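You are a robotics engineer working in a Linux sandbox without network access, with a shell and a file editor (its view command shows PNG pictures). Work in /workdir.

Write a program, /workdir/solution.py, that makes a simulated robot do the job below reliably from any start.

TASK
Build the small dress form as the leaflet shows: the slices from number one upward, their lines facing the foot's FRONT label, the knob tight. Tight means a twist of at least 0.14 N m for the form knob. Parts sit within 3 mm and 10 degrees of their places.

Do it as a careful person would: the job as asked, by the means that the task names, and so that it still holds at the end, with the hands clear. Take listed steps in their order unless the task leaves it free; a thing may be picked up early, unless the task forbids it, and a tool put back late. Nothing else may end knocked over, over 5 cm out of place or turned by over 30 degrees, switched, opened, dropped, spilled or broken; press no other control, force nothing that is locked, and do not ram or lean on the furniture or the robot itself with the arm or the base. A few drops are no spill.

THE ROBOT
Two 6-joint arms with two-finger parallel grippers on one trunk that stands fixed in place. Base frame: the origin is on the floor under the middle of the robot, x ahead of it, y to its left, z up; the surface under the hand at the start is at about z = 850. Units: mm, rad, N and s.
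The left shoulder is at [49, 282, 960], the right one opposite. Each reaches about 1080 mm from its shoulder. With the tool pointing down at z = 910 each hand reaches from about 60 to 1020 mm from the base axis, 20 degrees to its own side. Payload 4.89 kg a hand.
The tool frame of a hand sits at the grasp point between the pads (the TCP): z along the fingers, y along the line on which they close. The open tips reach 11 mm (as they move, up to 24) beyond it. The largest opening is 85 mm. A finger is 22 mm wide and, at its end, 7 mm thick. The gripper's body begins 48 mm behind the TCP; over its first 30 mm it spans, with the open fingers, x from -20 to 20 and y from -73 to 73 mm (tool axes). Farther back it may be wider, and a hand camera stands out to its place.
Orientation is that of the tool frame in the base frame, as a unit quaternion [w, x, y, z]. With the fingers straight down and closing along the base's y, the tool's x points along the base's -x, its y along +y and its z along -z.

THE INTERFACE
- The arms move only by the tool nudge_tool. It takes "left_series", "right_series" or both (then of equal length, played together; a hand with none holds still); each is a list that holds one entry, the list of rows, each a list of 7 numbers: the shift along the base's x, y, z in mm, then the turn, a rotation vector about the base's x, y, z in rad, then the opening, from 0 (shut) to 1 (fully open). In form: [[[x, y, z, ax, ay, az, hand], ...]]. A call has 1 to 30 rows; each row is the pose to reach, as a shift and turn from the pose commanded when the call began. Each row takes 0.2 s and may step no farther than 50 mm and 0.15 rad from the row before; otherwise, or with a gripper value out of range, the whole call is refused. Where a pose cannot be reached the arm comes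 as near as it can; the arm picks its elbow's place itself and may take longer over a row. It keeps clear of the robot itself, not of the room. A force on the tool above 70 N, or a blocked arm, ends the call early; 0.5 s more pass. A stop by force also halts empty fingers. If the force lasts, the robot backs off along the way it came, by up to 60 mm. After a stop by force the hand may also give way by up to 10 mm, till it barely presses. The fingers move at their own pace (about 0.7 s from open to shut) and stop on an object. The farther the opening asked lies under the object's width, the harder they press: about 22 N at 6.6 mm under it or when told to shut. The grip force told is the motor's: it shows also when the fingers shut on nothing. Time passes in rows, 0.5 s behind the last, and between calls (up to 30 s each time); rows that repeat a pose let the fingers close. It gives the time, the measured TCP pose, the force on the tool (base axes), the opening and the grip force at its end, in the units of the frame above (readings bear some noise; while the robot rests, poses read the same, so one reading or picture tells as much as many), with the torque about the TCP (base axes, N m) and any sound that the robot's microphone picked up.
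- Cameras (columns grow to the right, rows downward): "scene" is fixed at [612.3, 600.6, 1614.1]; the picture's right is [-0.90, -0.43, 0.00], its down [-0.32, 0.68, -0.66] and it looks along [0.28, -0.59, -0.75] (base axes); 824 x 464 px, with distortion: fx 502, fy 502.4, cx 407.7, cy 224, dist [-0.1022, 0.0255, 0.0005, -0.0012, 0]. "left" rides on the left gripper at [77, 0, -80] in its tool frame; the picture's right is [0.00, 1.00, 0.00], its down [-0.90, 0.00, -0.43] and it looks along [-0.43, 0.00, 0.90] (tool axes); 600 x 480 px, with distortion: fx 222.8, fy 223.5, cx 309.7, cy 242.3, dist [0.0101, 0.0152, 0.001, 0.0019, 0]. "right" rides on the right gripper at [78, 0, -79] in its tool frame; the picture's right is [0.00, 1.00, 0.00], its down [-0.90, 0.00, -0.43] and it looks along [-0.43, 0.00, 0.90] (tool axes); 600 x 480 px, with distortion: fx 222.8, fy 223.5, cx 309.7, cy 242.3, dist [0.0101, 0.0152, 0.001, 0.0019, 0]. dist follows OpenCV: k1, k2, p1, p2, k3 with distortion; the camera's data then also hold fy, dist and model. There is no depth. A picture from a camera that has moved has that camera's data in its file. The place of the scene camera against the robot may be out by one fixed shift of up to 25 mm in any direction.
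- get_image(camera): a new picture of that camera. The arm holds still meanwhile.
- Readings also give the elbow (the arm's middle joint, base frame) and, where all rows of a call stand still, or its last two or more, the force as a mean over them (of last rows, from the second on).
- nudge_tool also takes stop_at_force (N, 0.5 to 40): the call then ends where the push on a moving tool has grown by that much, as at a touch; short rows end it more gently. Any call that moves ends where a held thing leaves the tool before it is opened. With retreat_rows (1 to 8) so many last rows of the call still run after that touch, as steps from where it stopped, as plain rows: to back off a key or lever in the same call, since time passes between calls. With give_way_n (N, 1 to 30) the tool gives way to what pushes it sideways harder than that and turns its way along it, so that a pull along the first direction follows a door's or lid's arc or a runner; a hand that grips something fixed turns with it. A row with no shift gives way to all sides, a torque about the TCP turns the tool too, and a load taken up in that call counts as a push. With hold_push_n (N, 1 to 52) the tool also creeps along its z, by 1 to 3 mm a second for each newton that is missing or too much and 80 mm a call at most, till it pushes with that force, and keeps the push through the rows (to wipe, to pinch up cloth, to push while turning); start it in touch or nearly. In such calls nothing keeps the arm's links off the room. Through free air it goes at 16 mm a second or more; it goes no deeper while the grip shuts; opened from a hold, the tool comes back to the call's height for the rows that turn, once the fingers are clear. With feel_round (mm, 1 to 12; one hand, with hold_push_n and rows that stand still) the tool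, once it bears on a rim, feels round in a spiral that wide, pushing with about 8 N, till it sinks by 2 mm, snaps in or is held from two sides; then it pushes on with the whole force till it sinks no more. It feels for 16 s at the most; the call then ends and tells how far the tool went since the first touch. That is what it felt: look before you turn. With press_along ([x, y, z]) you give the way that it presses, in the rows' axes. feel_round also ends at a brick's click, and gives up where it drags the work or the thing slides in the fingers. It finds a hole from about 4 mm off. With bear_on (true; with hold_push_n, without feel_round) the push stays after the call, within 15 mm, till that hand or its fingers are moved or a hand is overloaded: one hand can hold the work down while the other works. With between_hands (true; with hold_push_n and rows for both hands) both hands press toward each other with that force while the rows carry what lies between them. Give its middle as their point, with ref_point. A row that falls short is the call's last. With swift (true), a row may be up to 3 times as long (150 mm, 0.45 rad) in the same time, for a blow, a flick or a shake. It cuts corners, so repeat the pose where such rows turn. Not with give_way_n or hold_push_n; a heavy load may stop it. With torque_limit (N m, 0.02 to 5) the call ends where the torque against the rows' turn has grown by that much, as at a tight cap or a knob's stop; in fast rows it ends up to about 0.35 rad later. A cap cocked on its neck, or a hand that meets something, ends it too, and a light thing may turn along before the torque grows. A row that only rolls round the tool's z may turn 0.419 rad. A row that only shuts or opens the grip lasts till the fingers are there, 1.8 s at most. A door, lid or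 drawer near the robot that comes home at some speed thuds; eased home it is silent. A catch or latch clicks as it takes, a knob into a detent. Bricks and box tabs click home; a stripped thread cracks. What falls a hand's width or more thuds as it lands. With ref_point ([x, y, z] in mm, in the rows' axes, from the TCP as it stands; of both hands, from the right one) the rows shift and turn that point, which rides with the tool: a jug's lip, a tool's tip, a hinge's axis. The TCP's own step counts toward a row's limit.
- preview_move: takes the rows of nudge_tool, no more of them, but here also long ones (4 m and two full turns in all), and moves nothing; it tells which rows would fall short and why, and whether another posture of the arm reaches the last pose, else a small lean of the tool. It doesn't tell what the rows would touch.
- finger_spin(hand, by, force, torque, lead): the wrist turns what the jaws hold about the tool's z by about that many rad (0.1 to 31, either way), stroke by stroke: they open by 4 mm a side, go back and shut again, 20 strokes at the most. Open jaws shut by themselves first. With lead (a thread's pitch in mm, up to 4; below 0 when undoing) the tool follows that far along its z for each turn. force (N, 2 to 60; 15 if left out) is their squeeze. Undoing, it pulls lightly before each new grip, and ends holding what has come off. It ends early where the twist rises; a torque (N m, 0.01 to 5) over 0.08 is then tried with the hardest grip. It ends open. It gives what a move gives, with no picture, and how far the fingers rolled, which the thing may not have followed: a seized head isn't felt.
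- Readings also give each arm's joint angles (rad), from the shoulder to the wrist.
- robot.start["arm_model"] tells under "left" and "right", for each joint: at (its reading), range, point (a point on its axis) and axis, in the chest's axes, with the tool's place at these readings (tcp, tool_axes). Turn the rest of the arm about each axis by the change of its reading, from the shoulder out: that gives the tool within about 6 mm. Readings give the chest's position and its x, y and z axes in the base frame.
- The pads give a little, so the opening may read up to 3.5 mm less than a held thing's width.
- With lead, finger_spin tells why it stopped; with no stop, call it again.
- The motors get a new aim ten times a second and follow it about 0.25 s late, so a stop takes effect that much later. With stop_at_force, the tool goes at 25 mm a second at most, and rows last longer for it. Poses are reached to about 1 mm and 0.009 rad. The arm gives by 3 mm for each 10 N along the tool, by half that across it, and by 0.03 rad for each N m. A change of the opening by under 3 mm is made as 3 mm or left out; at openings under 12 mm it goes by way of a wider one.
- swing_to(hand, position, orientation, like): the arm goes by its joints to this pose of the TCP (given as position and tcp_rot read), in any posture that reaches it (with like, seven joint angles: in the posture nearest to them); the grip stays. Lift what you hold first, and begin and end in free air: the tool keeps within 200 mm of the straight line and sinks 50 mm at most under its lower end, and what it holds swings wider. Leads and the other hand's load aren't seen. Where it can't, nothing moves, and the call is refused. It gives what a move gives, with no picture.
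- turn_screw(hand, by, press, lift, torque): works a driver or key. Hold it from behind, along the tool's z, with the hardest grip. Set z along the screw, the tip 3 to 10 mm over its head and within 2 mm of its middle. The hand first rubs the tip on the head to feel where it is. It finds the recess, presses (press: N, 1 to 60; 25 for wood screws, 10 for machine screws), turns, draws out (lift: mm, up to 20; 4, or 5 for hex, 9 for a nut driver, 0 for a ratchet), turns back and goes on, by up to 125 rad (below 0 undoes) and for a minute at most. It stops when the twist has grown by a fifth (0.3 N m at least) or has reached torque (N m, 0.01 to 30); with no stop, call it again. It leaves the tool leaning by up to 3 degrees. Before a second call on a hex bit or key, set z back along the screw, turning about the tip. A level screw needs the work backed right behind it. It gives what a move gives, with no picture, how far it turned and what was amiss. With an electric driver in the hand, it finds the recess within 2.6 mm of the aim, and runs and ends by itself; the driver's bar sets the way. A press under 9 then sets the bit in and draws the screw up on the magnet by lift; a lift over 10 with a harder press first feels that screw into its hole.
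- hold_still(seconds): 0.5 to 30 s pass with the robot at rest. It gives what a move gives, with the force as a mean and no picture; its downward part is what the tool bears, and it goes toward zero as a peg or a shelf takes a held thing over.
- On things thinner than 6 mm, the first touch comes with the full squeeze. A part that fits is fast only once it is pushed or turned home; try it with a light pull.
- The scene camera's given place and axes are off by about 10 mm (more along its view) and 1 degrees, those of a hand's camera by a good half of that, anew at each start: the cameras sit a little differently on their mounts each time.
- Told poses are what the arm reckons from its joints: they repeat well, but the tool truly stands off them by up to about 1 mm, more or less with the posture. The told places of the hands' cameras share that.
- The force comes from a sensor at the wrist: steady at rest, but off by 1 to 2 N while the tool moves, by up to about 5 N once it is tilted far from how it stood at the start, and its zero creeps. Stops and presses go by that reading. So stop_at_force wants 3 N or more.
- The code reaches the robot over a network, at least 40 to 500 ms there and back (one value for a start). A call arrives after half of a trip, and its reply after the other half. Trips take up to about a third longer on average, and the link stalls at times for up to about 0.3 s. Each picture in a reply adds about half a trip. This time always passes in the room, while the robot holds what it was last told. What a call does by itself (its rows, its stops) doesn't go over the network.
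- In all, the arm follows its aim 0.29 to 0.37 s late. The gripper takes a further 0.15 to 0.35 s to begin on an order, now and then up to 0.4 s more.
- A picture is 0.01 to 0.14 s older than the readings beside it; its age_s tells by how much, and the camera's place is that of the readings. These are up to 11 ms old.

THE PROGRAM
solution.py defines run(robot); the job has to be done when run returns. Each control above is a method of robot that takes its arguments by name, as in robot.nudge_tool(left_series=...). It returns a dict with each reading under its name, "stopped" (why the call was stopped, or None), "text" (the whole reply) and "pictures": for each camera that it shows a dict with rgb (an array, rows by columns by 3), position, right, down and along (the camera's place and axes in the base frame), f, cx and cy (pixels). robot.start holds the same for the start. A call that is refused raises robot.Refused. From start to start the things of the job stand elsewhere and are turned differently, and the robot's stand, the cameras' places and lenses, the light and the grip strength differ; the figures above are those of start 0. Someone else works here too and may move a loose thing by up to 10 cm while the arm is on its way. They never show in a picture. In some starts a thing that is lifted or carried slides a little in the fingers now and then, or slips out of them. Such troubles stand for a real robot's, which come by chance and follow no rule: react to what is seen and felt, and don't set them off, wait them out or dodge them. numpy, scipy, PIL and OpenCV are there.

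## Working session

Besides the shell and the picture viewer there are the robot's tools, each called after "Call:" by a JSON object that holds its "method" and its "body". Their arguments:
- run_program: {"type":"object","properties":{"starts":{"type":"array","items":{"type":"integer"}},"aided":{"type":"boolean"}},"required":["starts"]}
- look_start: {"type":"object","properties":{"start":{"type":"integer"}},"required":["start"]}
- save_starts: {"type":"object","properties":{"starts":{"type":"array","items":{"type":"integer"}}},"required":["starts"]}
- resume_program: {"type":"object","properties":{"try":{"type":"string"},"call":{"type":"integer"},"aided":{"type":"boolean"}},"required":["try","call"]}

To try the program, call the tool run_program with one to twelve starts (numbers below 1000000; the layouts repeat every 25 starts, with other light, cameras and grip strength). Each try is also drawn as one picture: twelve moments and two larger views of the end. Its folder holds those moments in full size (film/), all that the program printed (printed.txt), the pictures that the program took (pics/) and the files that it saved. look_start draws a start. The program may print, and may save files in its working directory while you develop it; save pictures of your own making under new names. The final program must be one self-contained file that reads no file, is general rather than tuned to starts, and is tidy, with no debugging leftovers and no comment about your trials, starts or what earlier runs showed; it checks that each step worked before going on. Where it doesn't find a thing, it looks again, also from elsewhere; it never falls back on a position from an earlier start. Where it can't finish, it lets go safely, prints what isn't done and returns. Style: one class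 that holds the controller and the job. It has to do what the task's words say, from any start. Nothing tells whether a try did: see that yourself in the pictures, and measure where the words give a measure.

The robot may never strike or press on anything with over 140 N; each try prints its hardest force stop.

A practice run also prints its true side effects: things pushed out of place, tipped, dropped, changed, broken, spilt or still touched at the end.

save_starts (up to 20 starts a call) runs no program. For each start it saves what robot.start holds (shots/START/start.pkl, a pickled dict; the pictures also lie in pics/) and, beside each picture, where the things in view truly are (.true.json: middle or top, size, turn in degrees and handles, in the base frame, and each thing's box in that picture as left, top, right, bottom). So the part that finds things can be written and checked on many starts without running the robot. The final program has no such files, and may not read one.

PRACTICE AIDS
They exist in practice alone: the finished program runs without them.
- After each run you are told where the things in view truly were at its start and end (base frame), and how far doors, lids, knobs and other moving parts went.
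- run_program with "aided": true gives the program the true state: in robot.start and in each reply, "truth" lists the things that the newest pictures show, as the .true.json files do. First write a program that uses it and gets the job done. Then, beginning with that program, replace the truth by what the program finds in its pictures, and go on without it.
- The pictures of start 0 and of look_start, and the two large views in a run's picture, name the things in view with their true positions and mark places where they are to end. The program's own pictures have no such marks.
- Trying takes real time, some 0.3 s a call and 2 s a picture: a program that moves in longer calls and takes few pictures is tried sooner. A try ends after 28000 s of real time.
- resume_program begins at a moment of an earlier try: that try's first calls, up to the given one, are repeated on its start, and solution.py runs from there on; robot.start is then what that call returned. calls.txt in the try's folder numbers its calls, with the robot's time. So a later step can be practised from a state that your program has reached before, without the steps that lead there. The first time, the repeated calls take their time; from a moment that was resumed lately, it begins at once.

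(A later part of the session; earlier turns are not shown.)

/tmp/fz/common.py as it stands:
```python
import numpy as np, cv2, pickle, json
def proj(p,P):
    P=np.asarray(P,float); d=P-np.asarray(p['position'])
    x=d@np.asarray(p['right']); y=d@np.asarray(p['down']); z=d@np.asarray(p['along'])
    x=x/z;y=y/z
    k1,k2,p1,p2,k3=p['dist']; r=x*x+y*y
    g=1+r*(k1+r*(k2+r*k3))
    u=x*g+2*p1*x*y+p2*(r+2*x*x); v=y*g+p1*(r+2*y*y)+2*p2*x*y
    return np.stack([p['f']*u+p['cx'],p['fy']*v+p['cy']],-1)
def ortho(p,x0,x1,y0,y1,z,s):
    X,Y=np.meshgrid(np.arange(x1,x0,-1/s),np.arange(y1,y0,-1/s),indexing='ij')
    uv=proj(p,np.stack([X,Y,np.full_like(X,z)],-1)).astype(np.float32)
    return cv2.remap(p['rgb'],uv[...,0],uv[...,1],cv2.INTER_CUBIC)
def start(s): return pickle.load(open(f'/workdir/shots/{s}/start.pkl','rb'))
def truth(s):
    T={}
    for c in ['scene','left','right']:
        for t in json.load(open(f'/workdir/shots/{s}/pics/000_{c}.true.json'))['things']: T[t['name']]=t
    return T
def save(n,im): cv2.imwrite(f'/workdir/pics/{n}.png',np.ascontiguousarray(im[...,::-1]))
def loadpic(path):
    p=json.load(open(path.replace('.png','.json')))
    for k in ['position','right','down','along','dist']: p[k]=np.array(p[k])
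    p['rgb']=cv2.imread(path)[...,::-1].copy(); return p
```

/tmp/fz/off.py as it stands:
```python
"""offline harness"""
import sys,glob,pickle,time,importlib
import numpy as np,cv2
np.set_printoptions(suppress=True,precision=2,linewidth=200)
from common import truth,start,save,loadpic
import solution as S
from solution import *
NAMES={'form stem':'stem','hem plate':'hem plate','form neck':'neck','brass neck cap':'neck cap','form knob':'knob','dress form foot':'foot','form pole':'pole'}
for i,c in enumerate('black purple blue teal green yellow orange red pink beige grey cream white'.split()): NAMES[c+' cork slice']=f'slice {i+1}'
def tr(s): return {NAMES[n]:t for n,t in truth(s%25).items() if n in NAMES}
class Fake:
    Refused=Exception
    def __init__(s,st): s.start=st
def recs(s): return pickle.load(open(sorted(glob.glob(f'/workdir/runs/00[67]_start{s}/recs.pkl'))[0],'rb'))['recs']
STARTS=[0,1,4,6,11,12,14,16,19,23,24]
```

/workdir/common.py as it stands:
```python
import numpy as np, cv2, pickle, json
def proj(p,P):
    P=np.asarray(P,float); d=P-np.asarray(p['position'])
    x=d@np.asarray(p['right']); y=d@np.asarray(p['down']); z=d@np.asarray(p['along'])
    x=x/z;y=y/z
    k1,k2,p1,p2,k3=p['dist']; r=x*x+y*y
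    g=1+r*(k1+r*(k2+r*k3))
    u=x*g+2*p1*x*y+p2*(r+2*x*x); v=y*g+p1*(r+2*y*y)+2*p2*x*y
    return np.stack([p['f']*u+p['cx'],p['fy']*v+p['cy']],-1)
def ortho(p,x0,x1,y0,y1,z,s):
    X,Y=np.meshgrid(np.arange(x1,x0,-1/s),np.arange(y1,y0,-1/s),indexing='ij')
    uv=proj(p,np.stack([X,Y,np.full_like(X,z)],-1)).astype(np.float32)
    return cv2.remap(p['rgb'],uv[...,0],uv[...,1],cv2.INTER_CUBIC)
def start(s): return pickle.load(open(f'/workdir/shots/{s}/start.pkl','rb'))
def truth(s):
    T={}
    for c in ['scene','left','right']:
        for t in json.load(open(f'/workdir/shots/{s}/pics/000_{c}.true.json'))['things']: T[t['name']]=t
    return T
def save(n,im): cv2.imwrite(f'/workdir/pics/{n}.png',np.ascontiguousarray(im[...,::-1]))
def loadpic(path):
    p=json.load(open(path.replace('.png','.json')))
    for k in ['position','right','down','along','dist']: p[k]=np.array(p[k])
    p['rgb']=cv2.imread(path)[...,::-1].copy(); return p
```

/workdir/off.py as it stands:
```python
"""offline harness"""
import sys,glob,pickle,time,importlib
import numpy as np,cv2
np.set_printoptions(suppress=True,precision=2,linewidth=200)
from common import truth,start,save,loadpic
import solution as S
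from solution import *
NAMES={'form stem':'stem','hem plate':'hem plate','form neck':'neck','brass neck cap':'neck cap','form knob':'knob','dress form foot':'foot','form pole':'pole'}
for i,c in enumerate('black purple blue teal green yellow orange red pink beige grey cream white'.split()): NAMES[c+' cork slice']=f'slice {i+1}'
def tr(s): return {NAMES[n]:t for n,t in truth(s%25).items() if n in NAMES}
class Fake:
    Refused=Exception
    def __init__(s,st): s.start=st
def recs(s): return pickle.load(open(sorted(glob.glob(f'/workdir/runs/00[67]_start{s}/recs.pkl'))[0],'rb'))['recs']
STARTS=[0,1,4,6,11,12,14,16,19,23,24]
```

Call:
{"method": "run_program", "body": {"starts": [200,201,203,204,205,206,208,210,212,218,221,223]}}

```text
start 200: the program ran to its end; ended at 1546 s after 641 calls; force stops 0; side effects: none; picture: runs/033_start200/film.png
truly, at the start (base frame, mm): form pole middle [729.0, -86.0, 875.0], turned 0.0 degrees; form stem middle [1005.0, 30.0, 860.0], turned -168.0 degrees; hem plate middle [692.0, 99.0, 864.0], turned -180.0 degrees; black cork slice middle [821.0, -338.0, 865.0], turned -90.0 degrees; purple cork slice middle [911.0, 178.0, 865.0], turned -90.0 degrees; blue cork slice middle [822.0, -454.0, 865.0], turned -90.0 degrees; teal cork slice middle [908.0, 277.0, 865.0], turned 22.0 degrees; green cork slice middle [819.0, -222.0, 865.0], turned -90.0 degrees; yellow cork slice middle [713.0, 182.0, 865.0], turned 175.0 degrees; orange cork slice middle [730.0, -454.0, 865.0], turned -90.0 degrees; red cork slice middle [730.0, 294.0, 865.0], turned -90.0 degrees; pink cork slice middle [903.0, -454.0, 865.0], turned -90.0 degrees; beige cork slice middle [817.0, 178.0, 865.0], turned -90.0 degrees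; grey cork slice middle [733.0, -321.0, 865.0], turned -76.0 degrees; cream cork slice middle [821.0, 294.0, 865.0], turned -90.0 degrees; white cork slice middle [908.0, -338.0, 865.0], turned -90.0 degrees
truly, at the end (base frame, mm): form pole middle [856.0, -80.0, 1001.0], turned 88.0 degrees; hem plate middle [856.0, -80.0, 918.0], turned -90.0 degrees; black cork slice middle [857.0, -80.0, 929.0], turned -90.0 degrees; purple cork slice middle [858.0, -80.0, 942.0], turned -91.0 degrees; blue cork slice middle [858.0, -80.0, 955.0], turned -91.0 degrees; teal cork slice middle [856.0, -80.0, 968.0], turned -91.0 degrees; green cork slice middle [855.0, -80.0, 981.0], turned -91.0 degrees; yellow cork slice middle [854.0, -80.0, 994.0], turned -92.0 degrees; orange cork slice middle [855.0, -80.0, 1007.0], turned -92.0 degrees; red cork slice middle [854.0, -80.0, 1020.0], turned -92.0 degrees; pink cork slice middle [851.0, -80.0, 1032.0], turned -92.0 degrees; beige cork slice middle [853.0, -80.0, 1045.0], turned -92.0 degrees; grey cork slice middle [856.0, -80.0, 1058.0], turned -92.0 degrees; cream cork slice middle [858.0, -80.0, 1071.0], turned -92.0 degrees; white cork slice middle [857.0, -80.0, 1084.0], turned -92.0 degrees; form neck middle [857.0, -80.0, 1098.0], turned -92.0 degrees
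the dress form is built

start 201: the program ran to its end; ended at 1587 s after 644 calls; force stops 0; side effects: none; picture: runs/033_start201/film.png
truly, at the start (base frame, mm): form pole middle [729.0, -86.0, 875.0], turned 0.0 degrees; form stem middle [989.0, 68.0, 860.0], turned -81.0 degrees; hem plate middle [721.0, 107.0, 864.0], turned -1.0 degrees; black cork slice middle [821.0, -338.0, 865.0], turned -90.0 degrees; purple cork slice middle [911.0, 178.0, 865.0], turned -90.0 degrees; blue cork slice middle [822.0, -454.0, 865.0], turned -90.0 degrees; teal cork slice middle [926.0, 296.0, 865.0], turned 28.0 degrees; green cork slice middle [821.0, -233.0, 865.0], turned -54.0 degrees; yellow cork slice middle [730.0, 178.0, 865.0], turned -90.0 degrees; orange cork slice middle [748.0, -429.0, 865.0], turned 75.0 degrees; red cork slice middle [730.0, 294.0, 865.0], turned -90.0 degrees; pink cork slice middle [903.0, -454.0, 865.0], turned -90.0 degrees; beige cork slice middle [817.0, 178.0, 865.0], turned -90.0 degrees; grey cork slice middle [732.0, -338.0, 865.0], turned -90.0 degrees; cream cork slice middle [834.0, 290.0, 865.0], turned -74.0 degrees; white cork slice middle [903.0, -368.0, 865.0], turned 35.0 degrees
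truly, at the end (base frame, mm): form pole middle [856.0, -80.0, 1001.0], turned 88.0 degrees; hem plate middle [855.0, -80.0, 918.0], turned 90.0 degrees; black cork slice middle [856.0, -80.0, 929.0], turned -90.0 degrees; purple cork slice middle [858.0, -80.0, 942.0], turned -90.0 degrees; blue cork slice middle [857.0, -80.0, 955.0], turned -90.0 degrees; teal cork slice middle [856.0, -80.0, 968.0], turned -90.0 degrees; green cork slice middle [854.0, -80.0, 981.0], turned -90.0 degrees; yellow cork slice middle [854.0, -79.0, 994.0], turned -91.0 degrees; orange cork slice middle [854.0, -79.0, 1007.0], turned -92.0 degrees; red cork slice middle [854.0, -79.0, 1020.0], turned -92.0 degrees; pink cork slice middle [851.0, -79.0, 1032.0], turned -92.0 degrees; beige cork slice middle [853.0, -79.0, 1045.0], turned -92.0 degrees; grey cork slice middle [856.0, -79.0, 1058.0], turned -92.0 degrees; cream cork slice middle [857.0, -79.0, 1071.0], turned -92.0 degrees; white cork slice middle [856.0, -79.0, 1084.0], turned -92.0 degrees; form neck middle [856.0, -79.0, 1098.0], turned 88.0 degrees
the dress form is built

start 203: the program ran to its end; ended at 1549 s after 619 calls; force stops 0; side effects: none; picture: runs/033_start203/film.png
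truly, at the start (base frame, mm): form pole middle [679.0, 14.0, 875.0], turned 0.0 degrees; form stem middle [922.0, 121.0, 860.0], turned -126.0 degrees; hem plate middle [728.0, 153.0, 864.0], turned 5.0 degrees; black cork slice middle [771.0, -238.0, 865.0], turned -90.0 degrees; purple cork slice middle [861.0, 278.0, 865.0], turned -90.0 degrees; blue cork slice middle [772.0, -354.0, 865.0], turned -90.0 degrees; teal cork slice middle [858.0, 394.0, 865.0], turned -90.0 degrees; green cork slice middle [759.0, -146.0, 865.0], turned 19.0 degrees; yellow cork slice middle [680.0, 278.0, 865.0], turned -90.0 degrees; orange cork slice middle [663.0, -344.0, 865.0], turned -117.0 degrees; red cork slice middle [680.0, 394.0, 865.0], turned -90.0 degrees; pink cork slice middle [853.0, -354.0, 865.0], turned -90.0 degrees; beige cork slice middle [767.0, 278.0, 865.0], turned -90.0 degrees; grey cork slice middle [682.0, -238.0, 865.0], turned -90.0 degrees; cream cork slice middle [771.0, 394.0, 865.0], turned -90.0 degrees; white cork slice middle [858.0, -238.0, 865.0], turned -90.0 degrees
truly, at the end (base frame, mm): form pole middle [806.0, 20.0, 1001.0], turned 88.0 degrees; form stem middle [806.0, 20.0, 903.0], turned 90.0 degrees; hem plate middle [805.0, 20.0, 918.0], turned 89.0 degrees; black cork slice middle [807.0, 20.0, 929.0], turned -91.0 degrees; purple cork slice middle [808.0, 20.0, 942.0], turned -90.0 degrees; blue cork slice middle [807.0, 20.0, 955.0], turned -91.0 degrees; teal cork slice middle [806.0, 20.0, 968.0], turned -91.0 degrees; green cork slice middle [804.0, 20.0, 981.0], turned -90.0 degrees; yellow cork slice middle [804.0, 20.0, 994.0], turned -91.0 degrees; orange cork slice middle [804.0, 20.0, 1007.0], turned -91.0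 degrees; red cork slice middle [804.0, 20.0, 1020.0], turned -91.0 degrees; pink cork slice middle [801.0, 20.0, 1032.0], turned -91.0 degrees; beige cork slice middle [803.0, 20.0, 1045.0], turned -91.0 degrees; grey cork slice middle [806.0, 20.0, 1058.0], turned -92.0 degrees; cream cork slice middle [807.0, 20.0, 1071.0], turned -92.0 degrees; white cork slice middle [807.0, 20.0, 1084.0], turned -93.0 degrees
the dress form is built

start 204: the program ran to its end; ended at 1578 s after 693 calls; force stops 0; side effects: none; picture: runs/033_start204/film.png
truly, at the start (base frame, mm): form pole middle [679.0, -36.0, 875.0], turned 0.0 degrees; form stem middle [893.0, 133.0, 869.0], turned 164.0 degrees; hem plate middle [669.0, 92.0, 864.0], turned -174.0 degrees; black cork slice middle [771.0, -288.0, 865.0], turned -90.0 degrees; purple cork slice middle [861.0, 228.0, 865.0], turned -90.0 degrees; blue cork slice middle [772.0, -404.0, 865.0], turned -90.0 degrees; teal cork slice middle [858.0, 344.0, 865.0], turned -90.0 degrees; green cork slice middle [769.0, -172.0, 865.0], turned -90.0 degrees; yellow cork slice middle [680.0, 228.0, 865.0], turned -90.0 degrees; orange cork slice middle [680.0, -404.0, 865.0], turned -90.0 degrees; red cork slice middle [693.0, 354.0, 865.0], turned 164.0 degrees; pink cork slice middle [853.0, -404.0, 865.0], turned -90.0 degrees; beige cork slice middle [767.0, 228.0, 865.0], turned -90.0 degrees; grey cork slice middle [682.0, -288.0, 865.0], turned -90.0 degrees; cream cork slice middle [771.0, 344.0, 865.0], turned -90.0 degrees; white cork slice middle [858.0, -288.0, 865.0], turned -90.0 degrees
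truly, at the end (base frame, mm): form pole middle [806.0, -30.0, 1001.0], turned 90.0 degrees; hem plate middle [805.0, -29.0, 918.0], turned 90.0 degrees; black cork slice middle [807.0, -29.0, 929.0], turned -90.0 degrees; purple cork slice middle [808.0, -29.0, 942.0], turned -90.0 degrees; blue cork slice middle [808.0, -29.0, 955.0], turned -90.0 degrees; teal cork slice middle [806.0, -29.0, 968.0], turned -90.0 degrees; green cork slice middle [805.0, -29.0, 981.0], turned -89.0 degrees; yellow cork slice middle [805.0, -29.0, 994.0], turned -90.0 degrees; orange cork slice middle [805.0, -29.0, 1007.0], turned -90.0 degrees; red cork slice middle [805.0, -29.0, 1020.0], turned -90.0 degrees; pink cork slice middle [802.0, -29.0, 1032.0], turned -90.0 degrees; beige cork slice middle [804.0, -29.0, 1045.0], turned -90.0 degrees; grey cork slice middle [807.0, -29.0, 1058.0], turned -90.0 degrees; cream cork slice middle [808.0, -29.0, 1071.0], turned -90.0 degrees; white cork slice middle [808.0, -29.0, 1084.0], turned -90.0 degrees; form neck middle [807.0, -29.0, 1098.0], turned -90.0 degrees
the dress form is built

start 205: the program ran to its end; ended at 1845 s after 789 calls; force stops 0; side effects: none; picture: runs/033_start205/film.png
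truly, at the start (base frame, mm): form pole middle [729.0, 14.0, 875.0], turned 0.0 degrees; form stem middle [971.0, 147.0, 860.0], turned -6.0 degrees; hem plate middle [738.0, 164.0, 864.0], turned -105.0 degrees; black cork slice middle [821.0, -238.0, 865.0], turned -90.0 degrees; purple cork slice middle [911.0, 278.0, 865.0], turned -90.0 degrees; blue cork slice middle [822.0, -354.0, 865.0], turned -90.0 degrees; teal cork slice middle [908.0, 394.0, 865.0], turned -90.0 degrees; green cork slice middle [810.0, -157.0, 865.0], turned 178.0 degrees; yellow cork slice middle [750.0, 270.0, 865.0], turned 95.0 degrees; orange cork slice middle [730.0, -354.0, 865.0], turned -90.0 degrees; red cork slice middle [730.0, 394.0, 865.0], turned -90.0 degrees; pink cork slice middle [898.0, -350.0, 865.0], turned 89.0 degrees; beige cork slice middle [817.0, 278.0, 865.0], turned -90.0 degrees; grey cork slice middle [732.0, -238.0, 865.0], turned -90.0 degrees; cream cork slice middle [821.0, 394.0, 865.0], turned -90.0 degrees; white cork slice middle [915.0, -265.0, 865.0], turned 24.0 degrees
truly, at the end (base frame, mm): form pole middle [855.0, 21.0, 1001.0], turned 89.0 degrees; form stem middle [854.0, 21.0, 903.0], turned 90.0 degrees; hem plate middle [854.0, 21.0, 918.0], turned -91.0 degrees; black cork slice middle [856.0, 21.0, 929.0], turned -91.0 degrees; purple cork slice middle [857.0, 21.0, 942.0], turned -91.0 degrees; blue cork slice middle [856.0, 20.0, 955.0], turned -91.0 degrees; teal cork slice middle [855.0, 20.0, 968.0], turned -91.0 degrees; green cork slice middle [853.0, 21.0, 981.0], turned -89.0 degrees; yellow cork slice middle [853.0, 21.0, 994.0], turned -90.0 degrees; orange cork slice middle [853.0, 21.0, 1007.0], turned -90.0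 degrees; red cork slice middle [853.0, 21.0, 1020.0], turned -90.0 degrees; pink cork slice middle [850.0, 21.0, 1032.0], turned -91.0 degrees; beige cork slice middle [852.0, 21.0, 1045.0], turned -91.0 degrees; grey cork slice middle [855.0, 21.0, 1058.0], turned -91.0 degrees; cream cork slice middle [856.0, 21.0, 1071.0], turned -92.0 degrees; white cork slice middle [856.0, 21.0, 1084.0], turned -92.0 degrees
the slice 4 slipped out of the fingers
the neck slipped out of the fingers
the dress form is built

start 206: the program ran to its end; ended at 1936 s after 715 calls; force stops 0; side effects: none; picture: runs/033_start206/film.png
truly, at the start (base frame, mm): form pole middle [679.0, 64.0, 875.0], turned 0.0 degrees; form stem middle [932.0, 213.0, 860.0], turned 175.0 degrees; hem plate middle [667.0, 61.0, 864.0], turned -134.0 degrees; black cork slice middle [771.0, -188.0, 865.0], turned -90.0 degrees; purple cork slice middle [861.0, 328.0, 865.0], turned -90.0 degrees; blue cork slice middle [772.0, -304.0, 865.0], turned -90.0 degrees; teal cork slice middle [858.0, 444.0, 865.0], turned -90.0 degrees; green cork slice middle [769.0, -72.0, 865.0], turned -90.0 degrees; yellow cork slice middle [680.0, 328.0, 865.0], turned -90.0 degrees; orange cork slice middle [680.0, -304.0, 865.0], turned -90.0 degrees; red cork slice middle [668.0, 435.0, 865.0], turned -47.0 degrees; pink cork slice middle [853.0, -304.0, 865.0], turned -90.0 degrees; beige cork slice middle [767.0, 328.0, 865.0], turned -90.0 degrees; grey cork slice middle [682.0, -188.0, 865.0], turned -90.0 degrees; cream cork slice middle [769.0, 461.0, 865.0], turned 47.0 degrees; white cork slice middle [856.0, -218.0, 865.0], turned 139.0 degrees
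truly, at the end (base frame, mm): form pole middle [806.0, 70.0, 1001.0], turned 88.0 degrees; form stem middle [805.0, 70.0, 903.0], turned 88.0 degrees; hem plate middle [805.0, 69.0, 918.0], turned -92.0 degrees; black cork slice middle [806.0, 69.0, 929.0], turned -92.0 degrees; purple cork slice middle [808.0, 69.0, 942.0], turned -92.0 degrees; blue cork slice middle [807.0, 69.0, 955.0], turned -93.0 degrees; teal cork slice middle [806.0, 69.0, 968.0], turned -93.0 degrees; green cork slice middle [804.0, 70.0, 981.0], turned -90.0 degrees; yellow cork slice middle [804.0, 70.0, 994.0], turned -92.0 degrees; orange cork slice middle [804.0, 70.0, 1007.0], turned -90.0 degrees; red cork slice middle [804.0, 70.0, 1020.0], turned -90.0 degrees; pink cork slice middle [801.0, 70.0, 1032.0], turned -94.0 degrees; beige cork slice middle [803.0, 70.0, 1045.0], turned -94.0 degrees; grey cork slice middle [806.0, 70.0, 1058.0], turned -94.0 degrees; cream cork slice middle [807.0, 70.0, 1071.0], turned -94.0 degrees; white cork slice middle [807.0, 70.0, 1084.0], turned -94.0 degrees
the stem slipped out of the fingers
the neck slipped out of the fingers
the dress form is built

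start 208: the program ran to its end; ended at 1552 s after 662 calls; force stops 0; side effects: none; picture: runs/033_start208/film.png
truly, at the start (base frame, mm): form pole middle [729.0, -136.0, 875.0], turned 0.0 degrees; form stem middle [939.0, 47.0, 869.0], turned 62.0 degrees; hem plate middle [849.0, 44.0, 864.0], turned -177.0 degrees; black cork slice middle [821.0, -388.0, 865.0], turned -90.0 degrees; purple cork slice middle [911.0, 128.0, 865.0], turned -90.0 degrees; blue cork slice middle [822.0, -504.0, 865.0], turned -90.0 degrees; teal cork slice middle [908.0, 244.0, 865.0], turned -90.0 degrees; green cork slice middle [819.0, -272.0, 865.0], turned -90.0 degrees; yellow cork slice middle [723.0, 123.0, 865.0], turned 118.0 degrees; orange cork slice middle [730.0, -504.0, 865.0], turned -90.0 degrees; red cork slice middle [730.0, 244.0, 865.0], turned -90.0 degrees; pink cork slice middle [903.0, -504.0, 865.0], turned -90.0 degrees; beige cork slice middle [817.0, 128.0, 865.0], turned -90.0 degrees; grey cork slice middle [726.0, -401.0, 865.0], turned 7.0 degrees; cream cork slice middle [822.0, 261.0, 865.0], turned -173.0 degrees; white cork slice middle [897.0, -402.0, 865.0], turned -47.0 degrees
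truly, at the end (base frame, mm): form pole middle [855.0, -130.0, 1001.0], turned 87.0 degrees; hem plate middle [854.0, -130.0, 918.0], turned -90.0 degrees; black cork slice middle [855.0, -130.0, 929.0], turned -92.0 degrees; purple cork slice middle [857.0, -130.0, 942.0], turned -92.0 degrees; blue cork slice middle [856.0, -130.0, 955.0], turned -92.0 degrees; teal cork slice middle [855.0, -130.0, 968.0], turned -92.0 degrees; green cork slice middle [853.0, -130.0, 981.0], turned -91.0 degrees; yellow cork slice middle [853.0, -130.0, 994.0], turned -91.0 degrees; orange cork slice middle [853.0, -130.0, 1007.0], turned -91.0 degrees; red cork slice middle [853.0, -130.0, 1020.0], turned -92.0 degrees; pink cork slice middle [850.0, -129.0, 1032.0], turned -92.0 degrees; beige cork slice middle [852.0, -130.0, 1045.0], turned -92.0 degrees; grey cork slice middle [855.0, -130.0, 1058.0], turned -93.0 degrees; cream cork slice middle [856.0, -130.0, 1071.0], turned -93.0 degrees; white cork slice middle [855.0, -130.0, 1084.0], turned -93.0 degrees; form neck middle [855.0, -130.0, 1098.0], turned -93.0 degrees
the dress form is built

start 210: the program ran to its end; ended at 1651 s after 692 calls; force stops 0; side effects: none; picture: runs/033_start210/film.png
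truly, at the start (base frame, mm): form pole middle [679.0, -36.0, 875.0], turned 0.0 degrees; form stem middle [942.0, 93.0, 860.0], turned 61.0 degrees; hem plate middle [736.0, 99.0, 864.0], turned 153.0 degrees; black cork slice middle [771.0, -288.0, 865.0], turned -90.0 degrees; purple cork slice middle [861.0, 228.0, 865.0], turned -90.0 degrees; blue cork slice middle [772.0, -404.0, 865.0], turned -90.0 degrees; teal cork slice middle [858.0, 344.0, 865.0], turned -90.0 degrees; green cork slice middle [760.0, -155.0, 865.0], turned 114.0 degrees; yellow cork slice middle [680.0, 228.0, 865.0], turned -90.0 degrees; orange cork slice middle [666.0, -397.0, 865.0], turned 0.0 degrees; red cork slice middle [667.0, 325.0, 865.0], turned 93.0 degrees; pink cork slice middle [853.0, -404.0, 865.0], turned -90.0 degrees; beige cork slice middle [759.0, 232.0, 865.0], turned 85.0 degrees; grey cork slice middle [686.0, -269.0, 865.0], turned 96.0 degrees; cream cork slice middle [771.0, 344.0, 865.0], turned -90.0 degrees; white cork slice middle [858.0, -288.0, 865.0], turned -90.0 degrees
truly, at the end (base frame, mm): form pole middle [805.0, -30.0, 1001.0], turned 89.0 degrees; form stem middle [804.0, -30.0, 903.0], turned 90.0 degrees; hem plate middle [805.0, -30.0, 918.0], turned -90.0 degrees; black cork slice middle [806.0, -30.0, 929.0], turned -90.0 degrees; purple cork slice middle [807.0, -30.0, 942.0], turned -90.0 degrees; blue cork slice middle [807.0, -30.0, 955.0], turned -90.0 degrees; teal cork slice middle [805.0, -30.0, 968.0], turned -90.0 degrees; green cork slice middle [804.0, -29.0, 981.0], turned -89.0 degrees; yellow cork slice middle [804.0, -30.0, 994.0], turned -90.0 degrees; orange cork slice middle [804.0, -30.0, 1007.0], turned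 -90.0 degrees; red cork slice middle [803.0, -30.0, 1020.0], turned -90.0 degrees; pink cork slice middle [801.0, -30.0, 1032.0], turned -91.0 degrees; beige cork slice middle [803.0, -30.0, 1045.0], turned -91.0 degrees; grey cork slice middle [806.0, -30.0, 1058.0], turned -91.0 degrees; cream cork slice middle [807.0, -30.0, 1071.0], turned -91.0 degrees; white cork slice middle [807.0, -30.0, 1084.0], turned -91.0 degrees
the neck cap slipped out of the fingers
the dress form is built

start 212: the program ran to its end; ended at 1579 s after 670 calls; force stops 0; side effects: none; picture: runs/033_start212/film.png
truly, at the start (base frame, mm): form pole middle [729.0, -85.0, 875.0], turned 0.0 degrees; form stem middle [972.0, 142.0, 860.0], turned 51.0 degrees; hem plate middle [718.0, 51.0, 864.0], turned -28.0 degrees; black cork slice middle [821.0, -338.0, 865.0], turned -90.0 degrees; purple cork slice middle [894.0, 179.0, 865.0], turned 92.0 degrees; blue cork slice middle [822.0, -454.0, 865.0], turned -90.0 degrees; teal cork slice middle [908.0, 294.0, 865.0], turned -90.0 degrees; green cork slice middle [819.0, -222.0, 865.0], turned -90.0 degrees; yellow cork slice middle [730.0, 178.0, 865.0], turned -90.0 degrees; orange cork slice middle [746.0, -438.0, 865.0], turned -68.0 degrees; red cork slice middle [730.0, 294.0, 865.0], turned -90.0 degrees; pink cork slice middle [903.0, -454.0, 865.0], turned -90.0 degrees; beige cork slice middle [817.0, 178.0, 865.0], turned -90.0 degrees; grey cork slice middle [732.0, -338.0, 865.0], turned -90.0 degrees; cream cork slice middle [821.0, 294.0, 865.0], turned -90.0 degrees; white cork slice middle [900.0, -313.0, 865.0], turned 48.0 degrees
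truly, at the end (base frame, mm): form pole middle [855.0, -80.0, 1001.0], turned 88.0 degrees; hem plate middle [855.0, -80.0, 918.0], turned 90.0 degrees; black cork slice middle [856.0, -80.0, 929.0], turned -91.0 degrees; purple cork slice middle [858.0, -80.0, 942.0], turned -92.0 degrees; blue cork slice middle [857.0, -80.0, 955.0], turned -92.0 degrees; teal cork slice middle [855.0, -80.0, 968.0], turned -92.0 degrees; green cork slice middle [854.0, -79.0, 981.0], turned -91.0 degrees; yellow cork slice middle [854.0, -80.0, 994.0], turned -91.0 degrees; orange cork slice middle [854.0, -80.0, 1007.0], turned -91.0 degrees; red cork slice middle [853.0, -79.0, 1020.0], turned -92.0 degrees; pink cork slice middle [850.0, -79.0, 1032.0], turned -92.0 degrees; beige cork slice middle [852.0, -79.0, 1045.0], turned -92.0 degrees; grey cork slice middle [855.0, -79.0, 1058.0], turned -92.0 degrees; cream cork slice middle [857.0, -79.0, 1071.0], turned -92.0 degrees; white cork slice middle [856.0, -79.0, 1084.0], turned -92.0 degrees; form neck middle [855.0, -79.0, 1098.0], turned -92.0 degrees
the dress form is built

start 218: the program ran to its end; ended at 1678 s after 718 calls; force stops 0; side effects: none; picture: runs/033_start218/film.png
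truly, at the start (base frame, mm): form pole middle [729.0, -86.0, 875.0], turned 0.0 degrees; form stem middle [996.0, 133.0, 860.0], turned -128.0 degrees; hem plate middle [736.0, -92.0, 864.0], turned 157.0 degrees; black cork slice middle [824.0, -326.0, 865.0], turned -172.0 degrees; purple cork slice middle [911.0, 178.0, 865.0], turned -90.0 degrees; blue cork slice middle [822.0, -454.0, 865.0], turned -90.0 degrees; teal cork slice middle [908.0, 294.0, 865.0], turned -90.0 degrees; green cork slice middle [822.0, -233.0, 865.0], turned 92.0 degrees; yellow cork slice middle [730.0, 178.0, 865.0], turned -90.0 degrees; orange cork slice middle [730.0, -454.0, 865.0], turned -90.0 degrees; red cork slice middle [730.0, 294.0, 865.0], turned -90.0 degrees; pink cork slice middle [903.0, -454.0, 865.0], turned -90.0 degrees; beige cork slice middle [817.0, 178.0, 865.0], turned -90.0 degrees; grey cork slice middle [732.0, -338.0, 865.0], turned -90.0 degrees; cream cork slice middle [821.0, 294.0, 865.0], turned -90.0 degrees; white cork slice middle [908.0, -338.0, 865.0], turned -90.0 degrees
truly, at the end (base frame, mm): form pole middle [855.0, -79.0, 1001.0], turned 89.0 degrees; hem plate middle [854.0, -79.0, 918.0], turned -90.0 degrees; black cork slice middle [855.0, -79.0, 929.0], turned -90.0 degrees; purple cork slice middle [857.0, -79.0, 942.0], turned -91.0 degrees; blue cork slice middle [857.0, -79.0, 955.0], turned -91.0 degrees; teal cork slice middle [855.0, -79.0, 968.0], turned -91.0 degrees; green cork slice middle [853.0, -79.0, 981.0], turned -90.0 degrees; yellow cork slice middle [853.0, -79.0, 994.0], turned -90.0 degrees; orange cork slice middle [854.0, -79.0, 1007.0], turned -91.0 degrees; red cork slice middle [853.0, -79.0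, 1020.0], turned -91.0 degrees; pink cork slice middle [850.0, -79.0, 1032.0], turned -91.0 degrees; beige cork slice middle [852.0, -79.0, 1045.0], turned -91.0 degrees; grey cork slice middle [856.0, -79.0, 1058.0], turned -91.0 degrees; cream cork slice middle [856.0, -79.0, 1071.0], turned -91.0 degrees; white cork slice middle [856.0, -79.0, 1084.0], turned -91.0 degrees; form neck middle [856.0, -79.0, 1098.0], turned 89.0 degrees
the slice 5 slipped out of the fingers
the dress form is built

start 221: the program ran to its end; ended at 1541 s after 620 calls; force stops 0; side effects: none; picture: runs/033_start221/film.png
truly, at the start (base frame, mm): form pole middle [679.0, 14.0, 875.0], turned 0.0 degrees; form stem middle [915.0, 194.0, 860.0], turned 133.0 degrees; hem plate middle [686.0, 134.0, 864.0], turned 15.0 degrees; black cork slice middle [771.0, -238.0, 865.0], turned -90.0 degrees; purple cork slice middle [861.0, 278.0, 865.0], turned -90.0 degrees; blue cork slice middle [772.0, -354.0, 865.0], turned -90.0 degrees; teal cork slice middle [858.0, 394.0, 865.0], turned -90.0 degrees; green cork slice middle [762.0, -104.0, 865.0], turned 76.0 degrees; yellow cork slice middle [679.0, 258.0, 865.0], turned 135.0 degrees; orange cork slice middle [680.0, -354.0, 865.0], turned -90.0 degrees; red cork slice middle [677.0, 414.0, 865.0], turned 157.0 degrees; pink cork slice middle [853.0, -354.0, 865.0], turned -90.0 degrees; beige cork slice middle [782.0, 276.0, 865.0], turned -97.0 degrees; grey cork slice middle [682.0, -238.0, 865.0], turned -90.0 degrees; cream cork slice middle [771.0, 394.0, 865.0], turned -90.0 degrees; white cork slice middle [858.0, -238.0, 865.0], turned -90.0 degrees
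truly, at the end (base frame, mm): form pole middle [806.0, 20.0, 1001.0], turned 87.0 degrees; form stem middle [806.0, 20.0, 903.0], turned 88.0 degrees; hem plate middle [806.0, 20.0, 918.0], turned 88.0 degrees; black cork slice middle [806.0, 20.0, 929.0], turned -92.0 degrees; purple cork slice middle [808.0, 20.0, 942.0], turned -93.0 degrees; blue cork slice middle [807.0, 20.0, 955.0], turned -93.0 degrees; teal cork slice middle [806.0, 20.0, 968.0], turned -93.0 degrees; green cork slice middle [804.0, 20.0, 981.0], turned -91.0 degrees; yellow cork slice middle [804.0, 20.0, 994.0], turned -92.0 degrees; orange cork slice middle [804.0, 20.0, 1007.0], turned -92.0 degrees; red cork slice middle [804.0, 20.0, 1020.0], turned -92.0 degrees; pink cork slice middle [801.0, 20.0, 1032.0], turned -92.0 degrees; beige cork slice middle [803.0, 20.0, 1045.0], turned -93.0 degrees; grey cork slice middle [806.0, 20.0, 1058.0], turned -93.0 degrees; cream cork slice middle [807.0, 20.0, 1071.0], turned -92.0 degrees; white cork slice middle [806.0, 20.0, 1084.0], turned -92.0 degrees
the dress form is built

start 223: the program ran to its end; ended at 1390 s after 601 calls; force stops 0; side effects: none; picture: runs/033_start223/film.png
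truly, at the start (base frame, mm): form pole middle [679.0, -186.0, 875.0], turned 0.0 degrees; form stem middle [956.0, 28.0, 860.0], turned -29.0 degrees; hem plate middle [671.0, 3.0, 864.0], turned -7.0 degrees; black cork slice middle [771.0, -438.0, 865.0], turned -90.0 degrees; purple cork slice middle [861.0, 78.0, 865.0], turned -90.0 degrees; blue cork slice middle [772.0, -554.0, 865.0], turned -90.0 degrees; teal cork slice middle [876.0, 205.0, 865.0], turned 81.0 degrees; green cork slice middle [769.0, -322.0, 865.0], turned -90.0 degrees; yellow cork slice middle [680.0, 78.0, 865.0], turned -90.0 degrees; orange cork slice middle [680.0, -554.0, 865.0], turned -90.0 degrees; red cork slice middle [682.0, 209.0, 865.0], turned -141.0 degrees; pink cork slice middle [853.0, -554.0, 865.0], turned -90.0 degrees; beige cork slice middle [767.0, 78.0, 865.0], turned -90.0 degrees; grey cork slice middle [682.0, -438.0, 865.0], turned -90.0 degrees; cream cork slice middle [783.0, 217.0, 865.0], turned -103.0 degrees; white cork slice middle [858.0, -438.0, 865.0], turned -90.0 degrees
truly, at the end (base frame, mm): form pole middle [806.0, -180.0, 1001.0], turned 88.0 degrees; hem plate middle [805.0, -180.0, 918.0], turned 88.0 degrees; black cork slice middle [806.0, -180.0, 929.0], turned -92.0 degrees; purple cork slice middle [808.0, -180.0, 942.0], turned -92.0 degrees; blue cork slice middle [807.0, -180.0, 955.0], turned -92.0 degrees; teal cork slice middle [806.0, -180.0, 968.0], turned -91.0 degrees; green cork slice middle [804.0, -180.0, 981.0], turned -90.0 degrees; yellow cork slice middle [804.0, -179.0, 994.0], turned -92.0 degrees; orange cork slice middle [804.0, -180.0, 1007.0], turned -91.0 degrees; red cork slice middle [804.0, -179.0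, 1020.0], turned -92.0 degrees; pink cork slice middle [801.0, -180.0, 1032.0], turned -92.0 degrees; beige cork slice middle [803.0, -180.0, 1045.0], turned -92.0 degrees; grey cork slice middle [806.0, -180.0, 1058.0], turned -92.0 degrees; cream cork slice middle [807.0, -180.0, 1071.0], turned -92.0 degrees; white cork slice middle [807.0, -180.0, 1084.0], turned -93.0 degrees; form neck middle [807.0, -180.0, 1098.0], turned 87.0 degrees
the dress form is built
```

```bash
cd /workdir; cmp solution.py runs/033_start200/solution.py && echo same; ls runs/033_start200/film | tail -4; python3 - <<'E'
import glob,cv2,numpy as np,json
from off import *
tiles=[]
for r in sorted(glob.glob('runs/033_*')):
    f=sorted(glob.glob(r+'/pics/*_right.png'))[-1]; im=cv2.imread(f)
    t=cv2.resize(im[170:370,210:410],(300,300),interpolation=cv2.INTER_CUBIC); cv2.putText(t,r[-3:],(4,18),0,0.6,(0,0,255),2); tiles.append(t)
cv2.imwrite('pics/knobs033.png',np.vstack([np.hstack(tiles[i:i+4]) for i in range(0,12,4)]))
E
```

```text
same
08_922s.png
09_1081s.png
10_1332s.png
11_1546s.png
```

View /workdir/pics/knobs033.png

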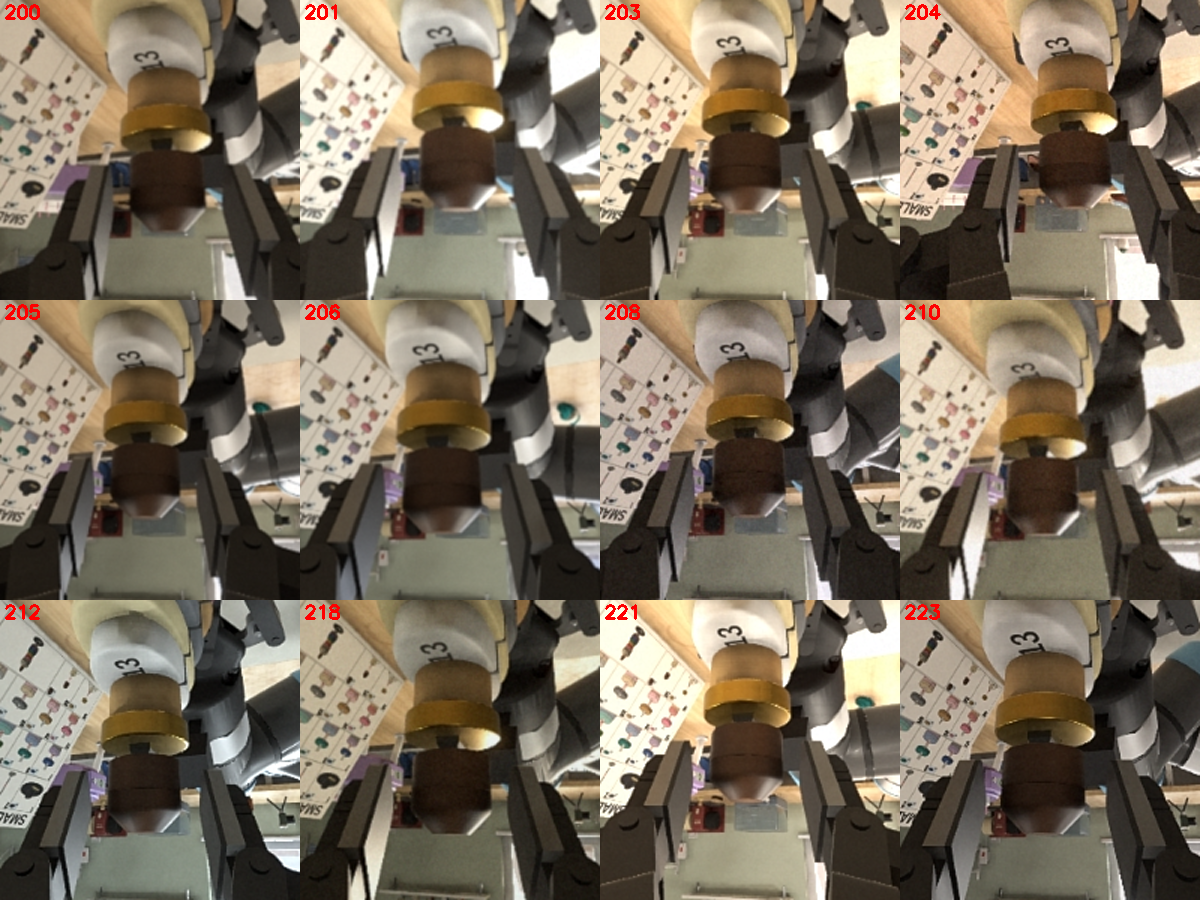

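View /workdir/runs/033_start206/film.png

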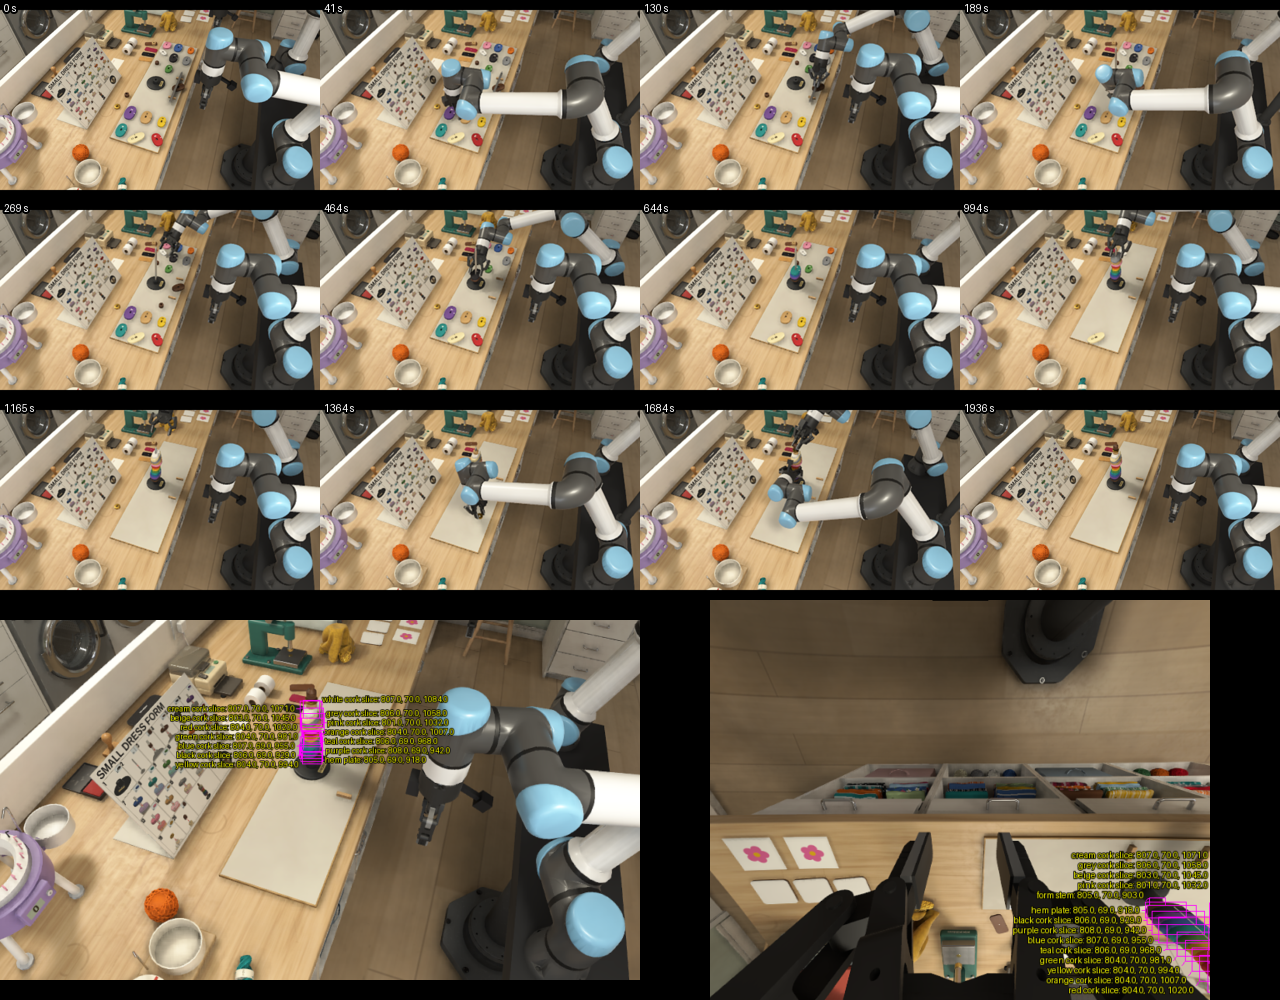

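```bash
cd /workdir && cmp solution.py solution.v33 && echo same && python3 -m py_compile solution.py && echo compiles && wc -l solution.py && grep -nE "open\(|imread|imwrite|pickle|truth|np\.save|np\.load" solution.py | head; ls -d runs/033_* ; for d in runs/033_*; do echo "== $d"; tail -n 3 $d/printed.txt; done
```

```text
same
compiles
1517 solution.py
runs/033_start200
runs/033_start201
runs/033_start203
runs/033_start204
runs/033_start205
runs/033_start206
runs/033_start208
runs/033_start210
runs/033_start212
runs/033_start218
runs/033_start221
runs/033_start223
== runs/033_start200
the dress form is built
== runs/033_start201
the dress form is built
== runs/033_start203
the dress form is built
== runs/033_start204
the dress form is built
== runs/033_start205
the slice 4 slipped out of the fingers
the neck slipped out of the fingers
the dress form is built
== runs/033_start206
the stem slipped out of the fingers
the neck slipped out of the fingers
the dress form is built
== runs/033_start208
the dress form is built
== runs/033_start210
the neck cap slipped out of the fingers
the dress form is built
== runs/033_start212
the dress form is built
== runs/033_start218
the slice 5 slipped out of the fingers
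the dress form is built
== runs/033_start221
the dress form is built
== runs/033_start223
the dress form is built
```

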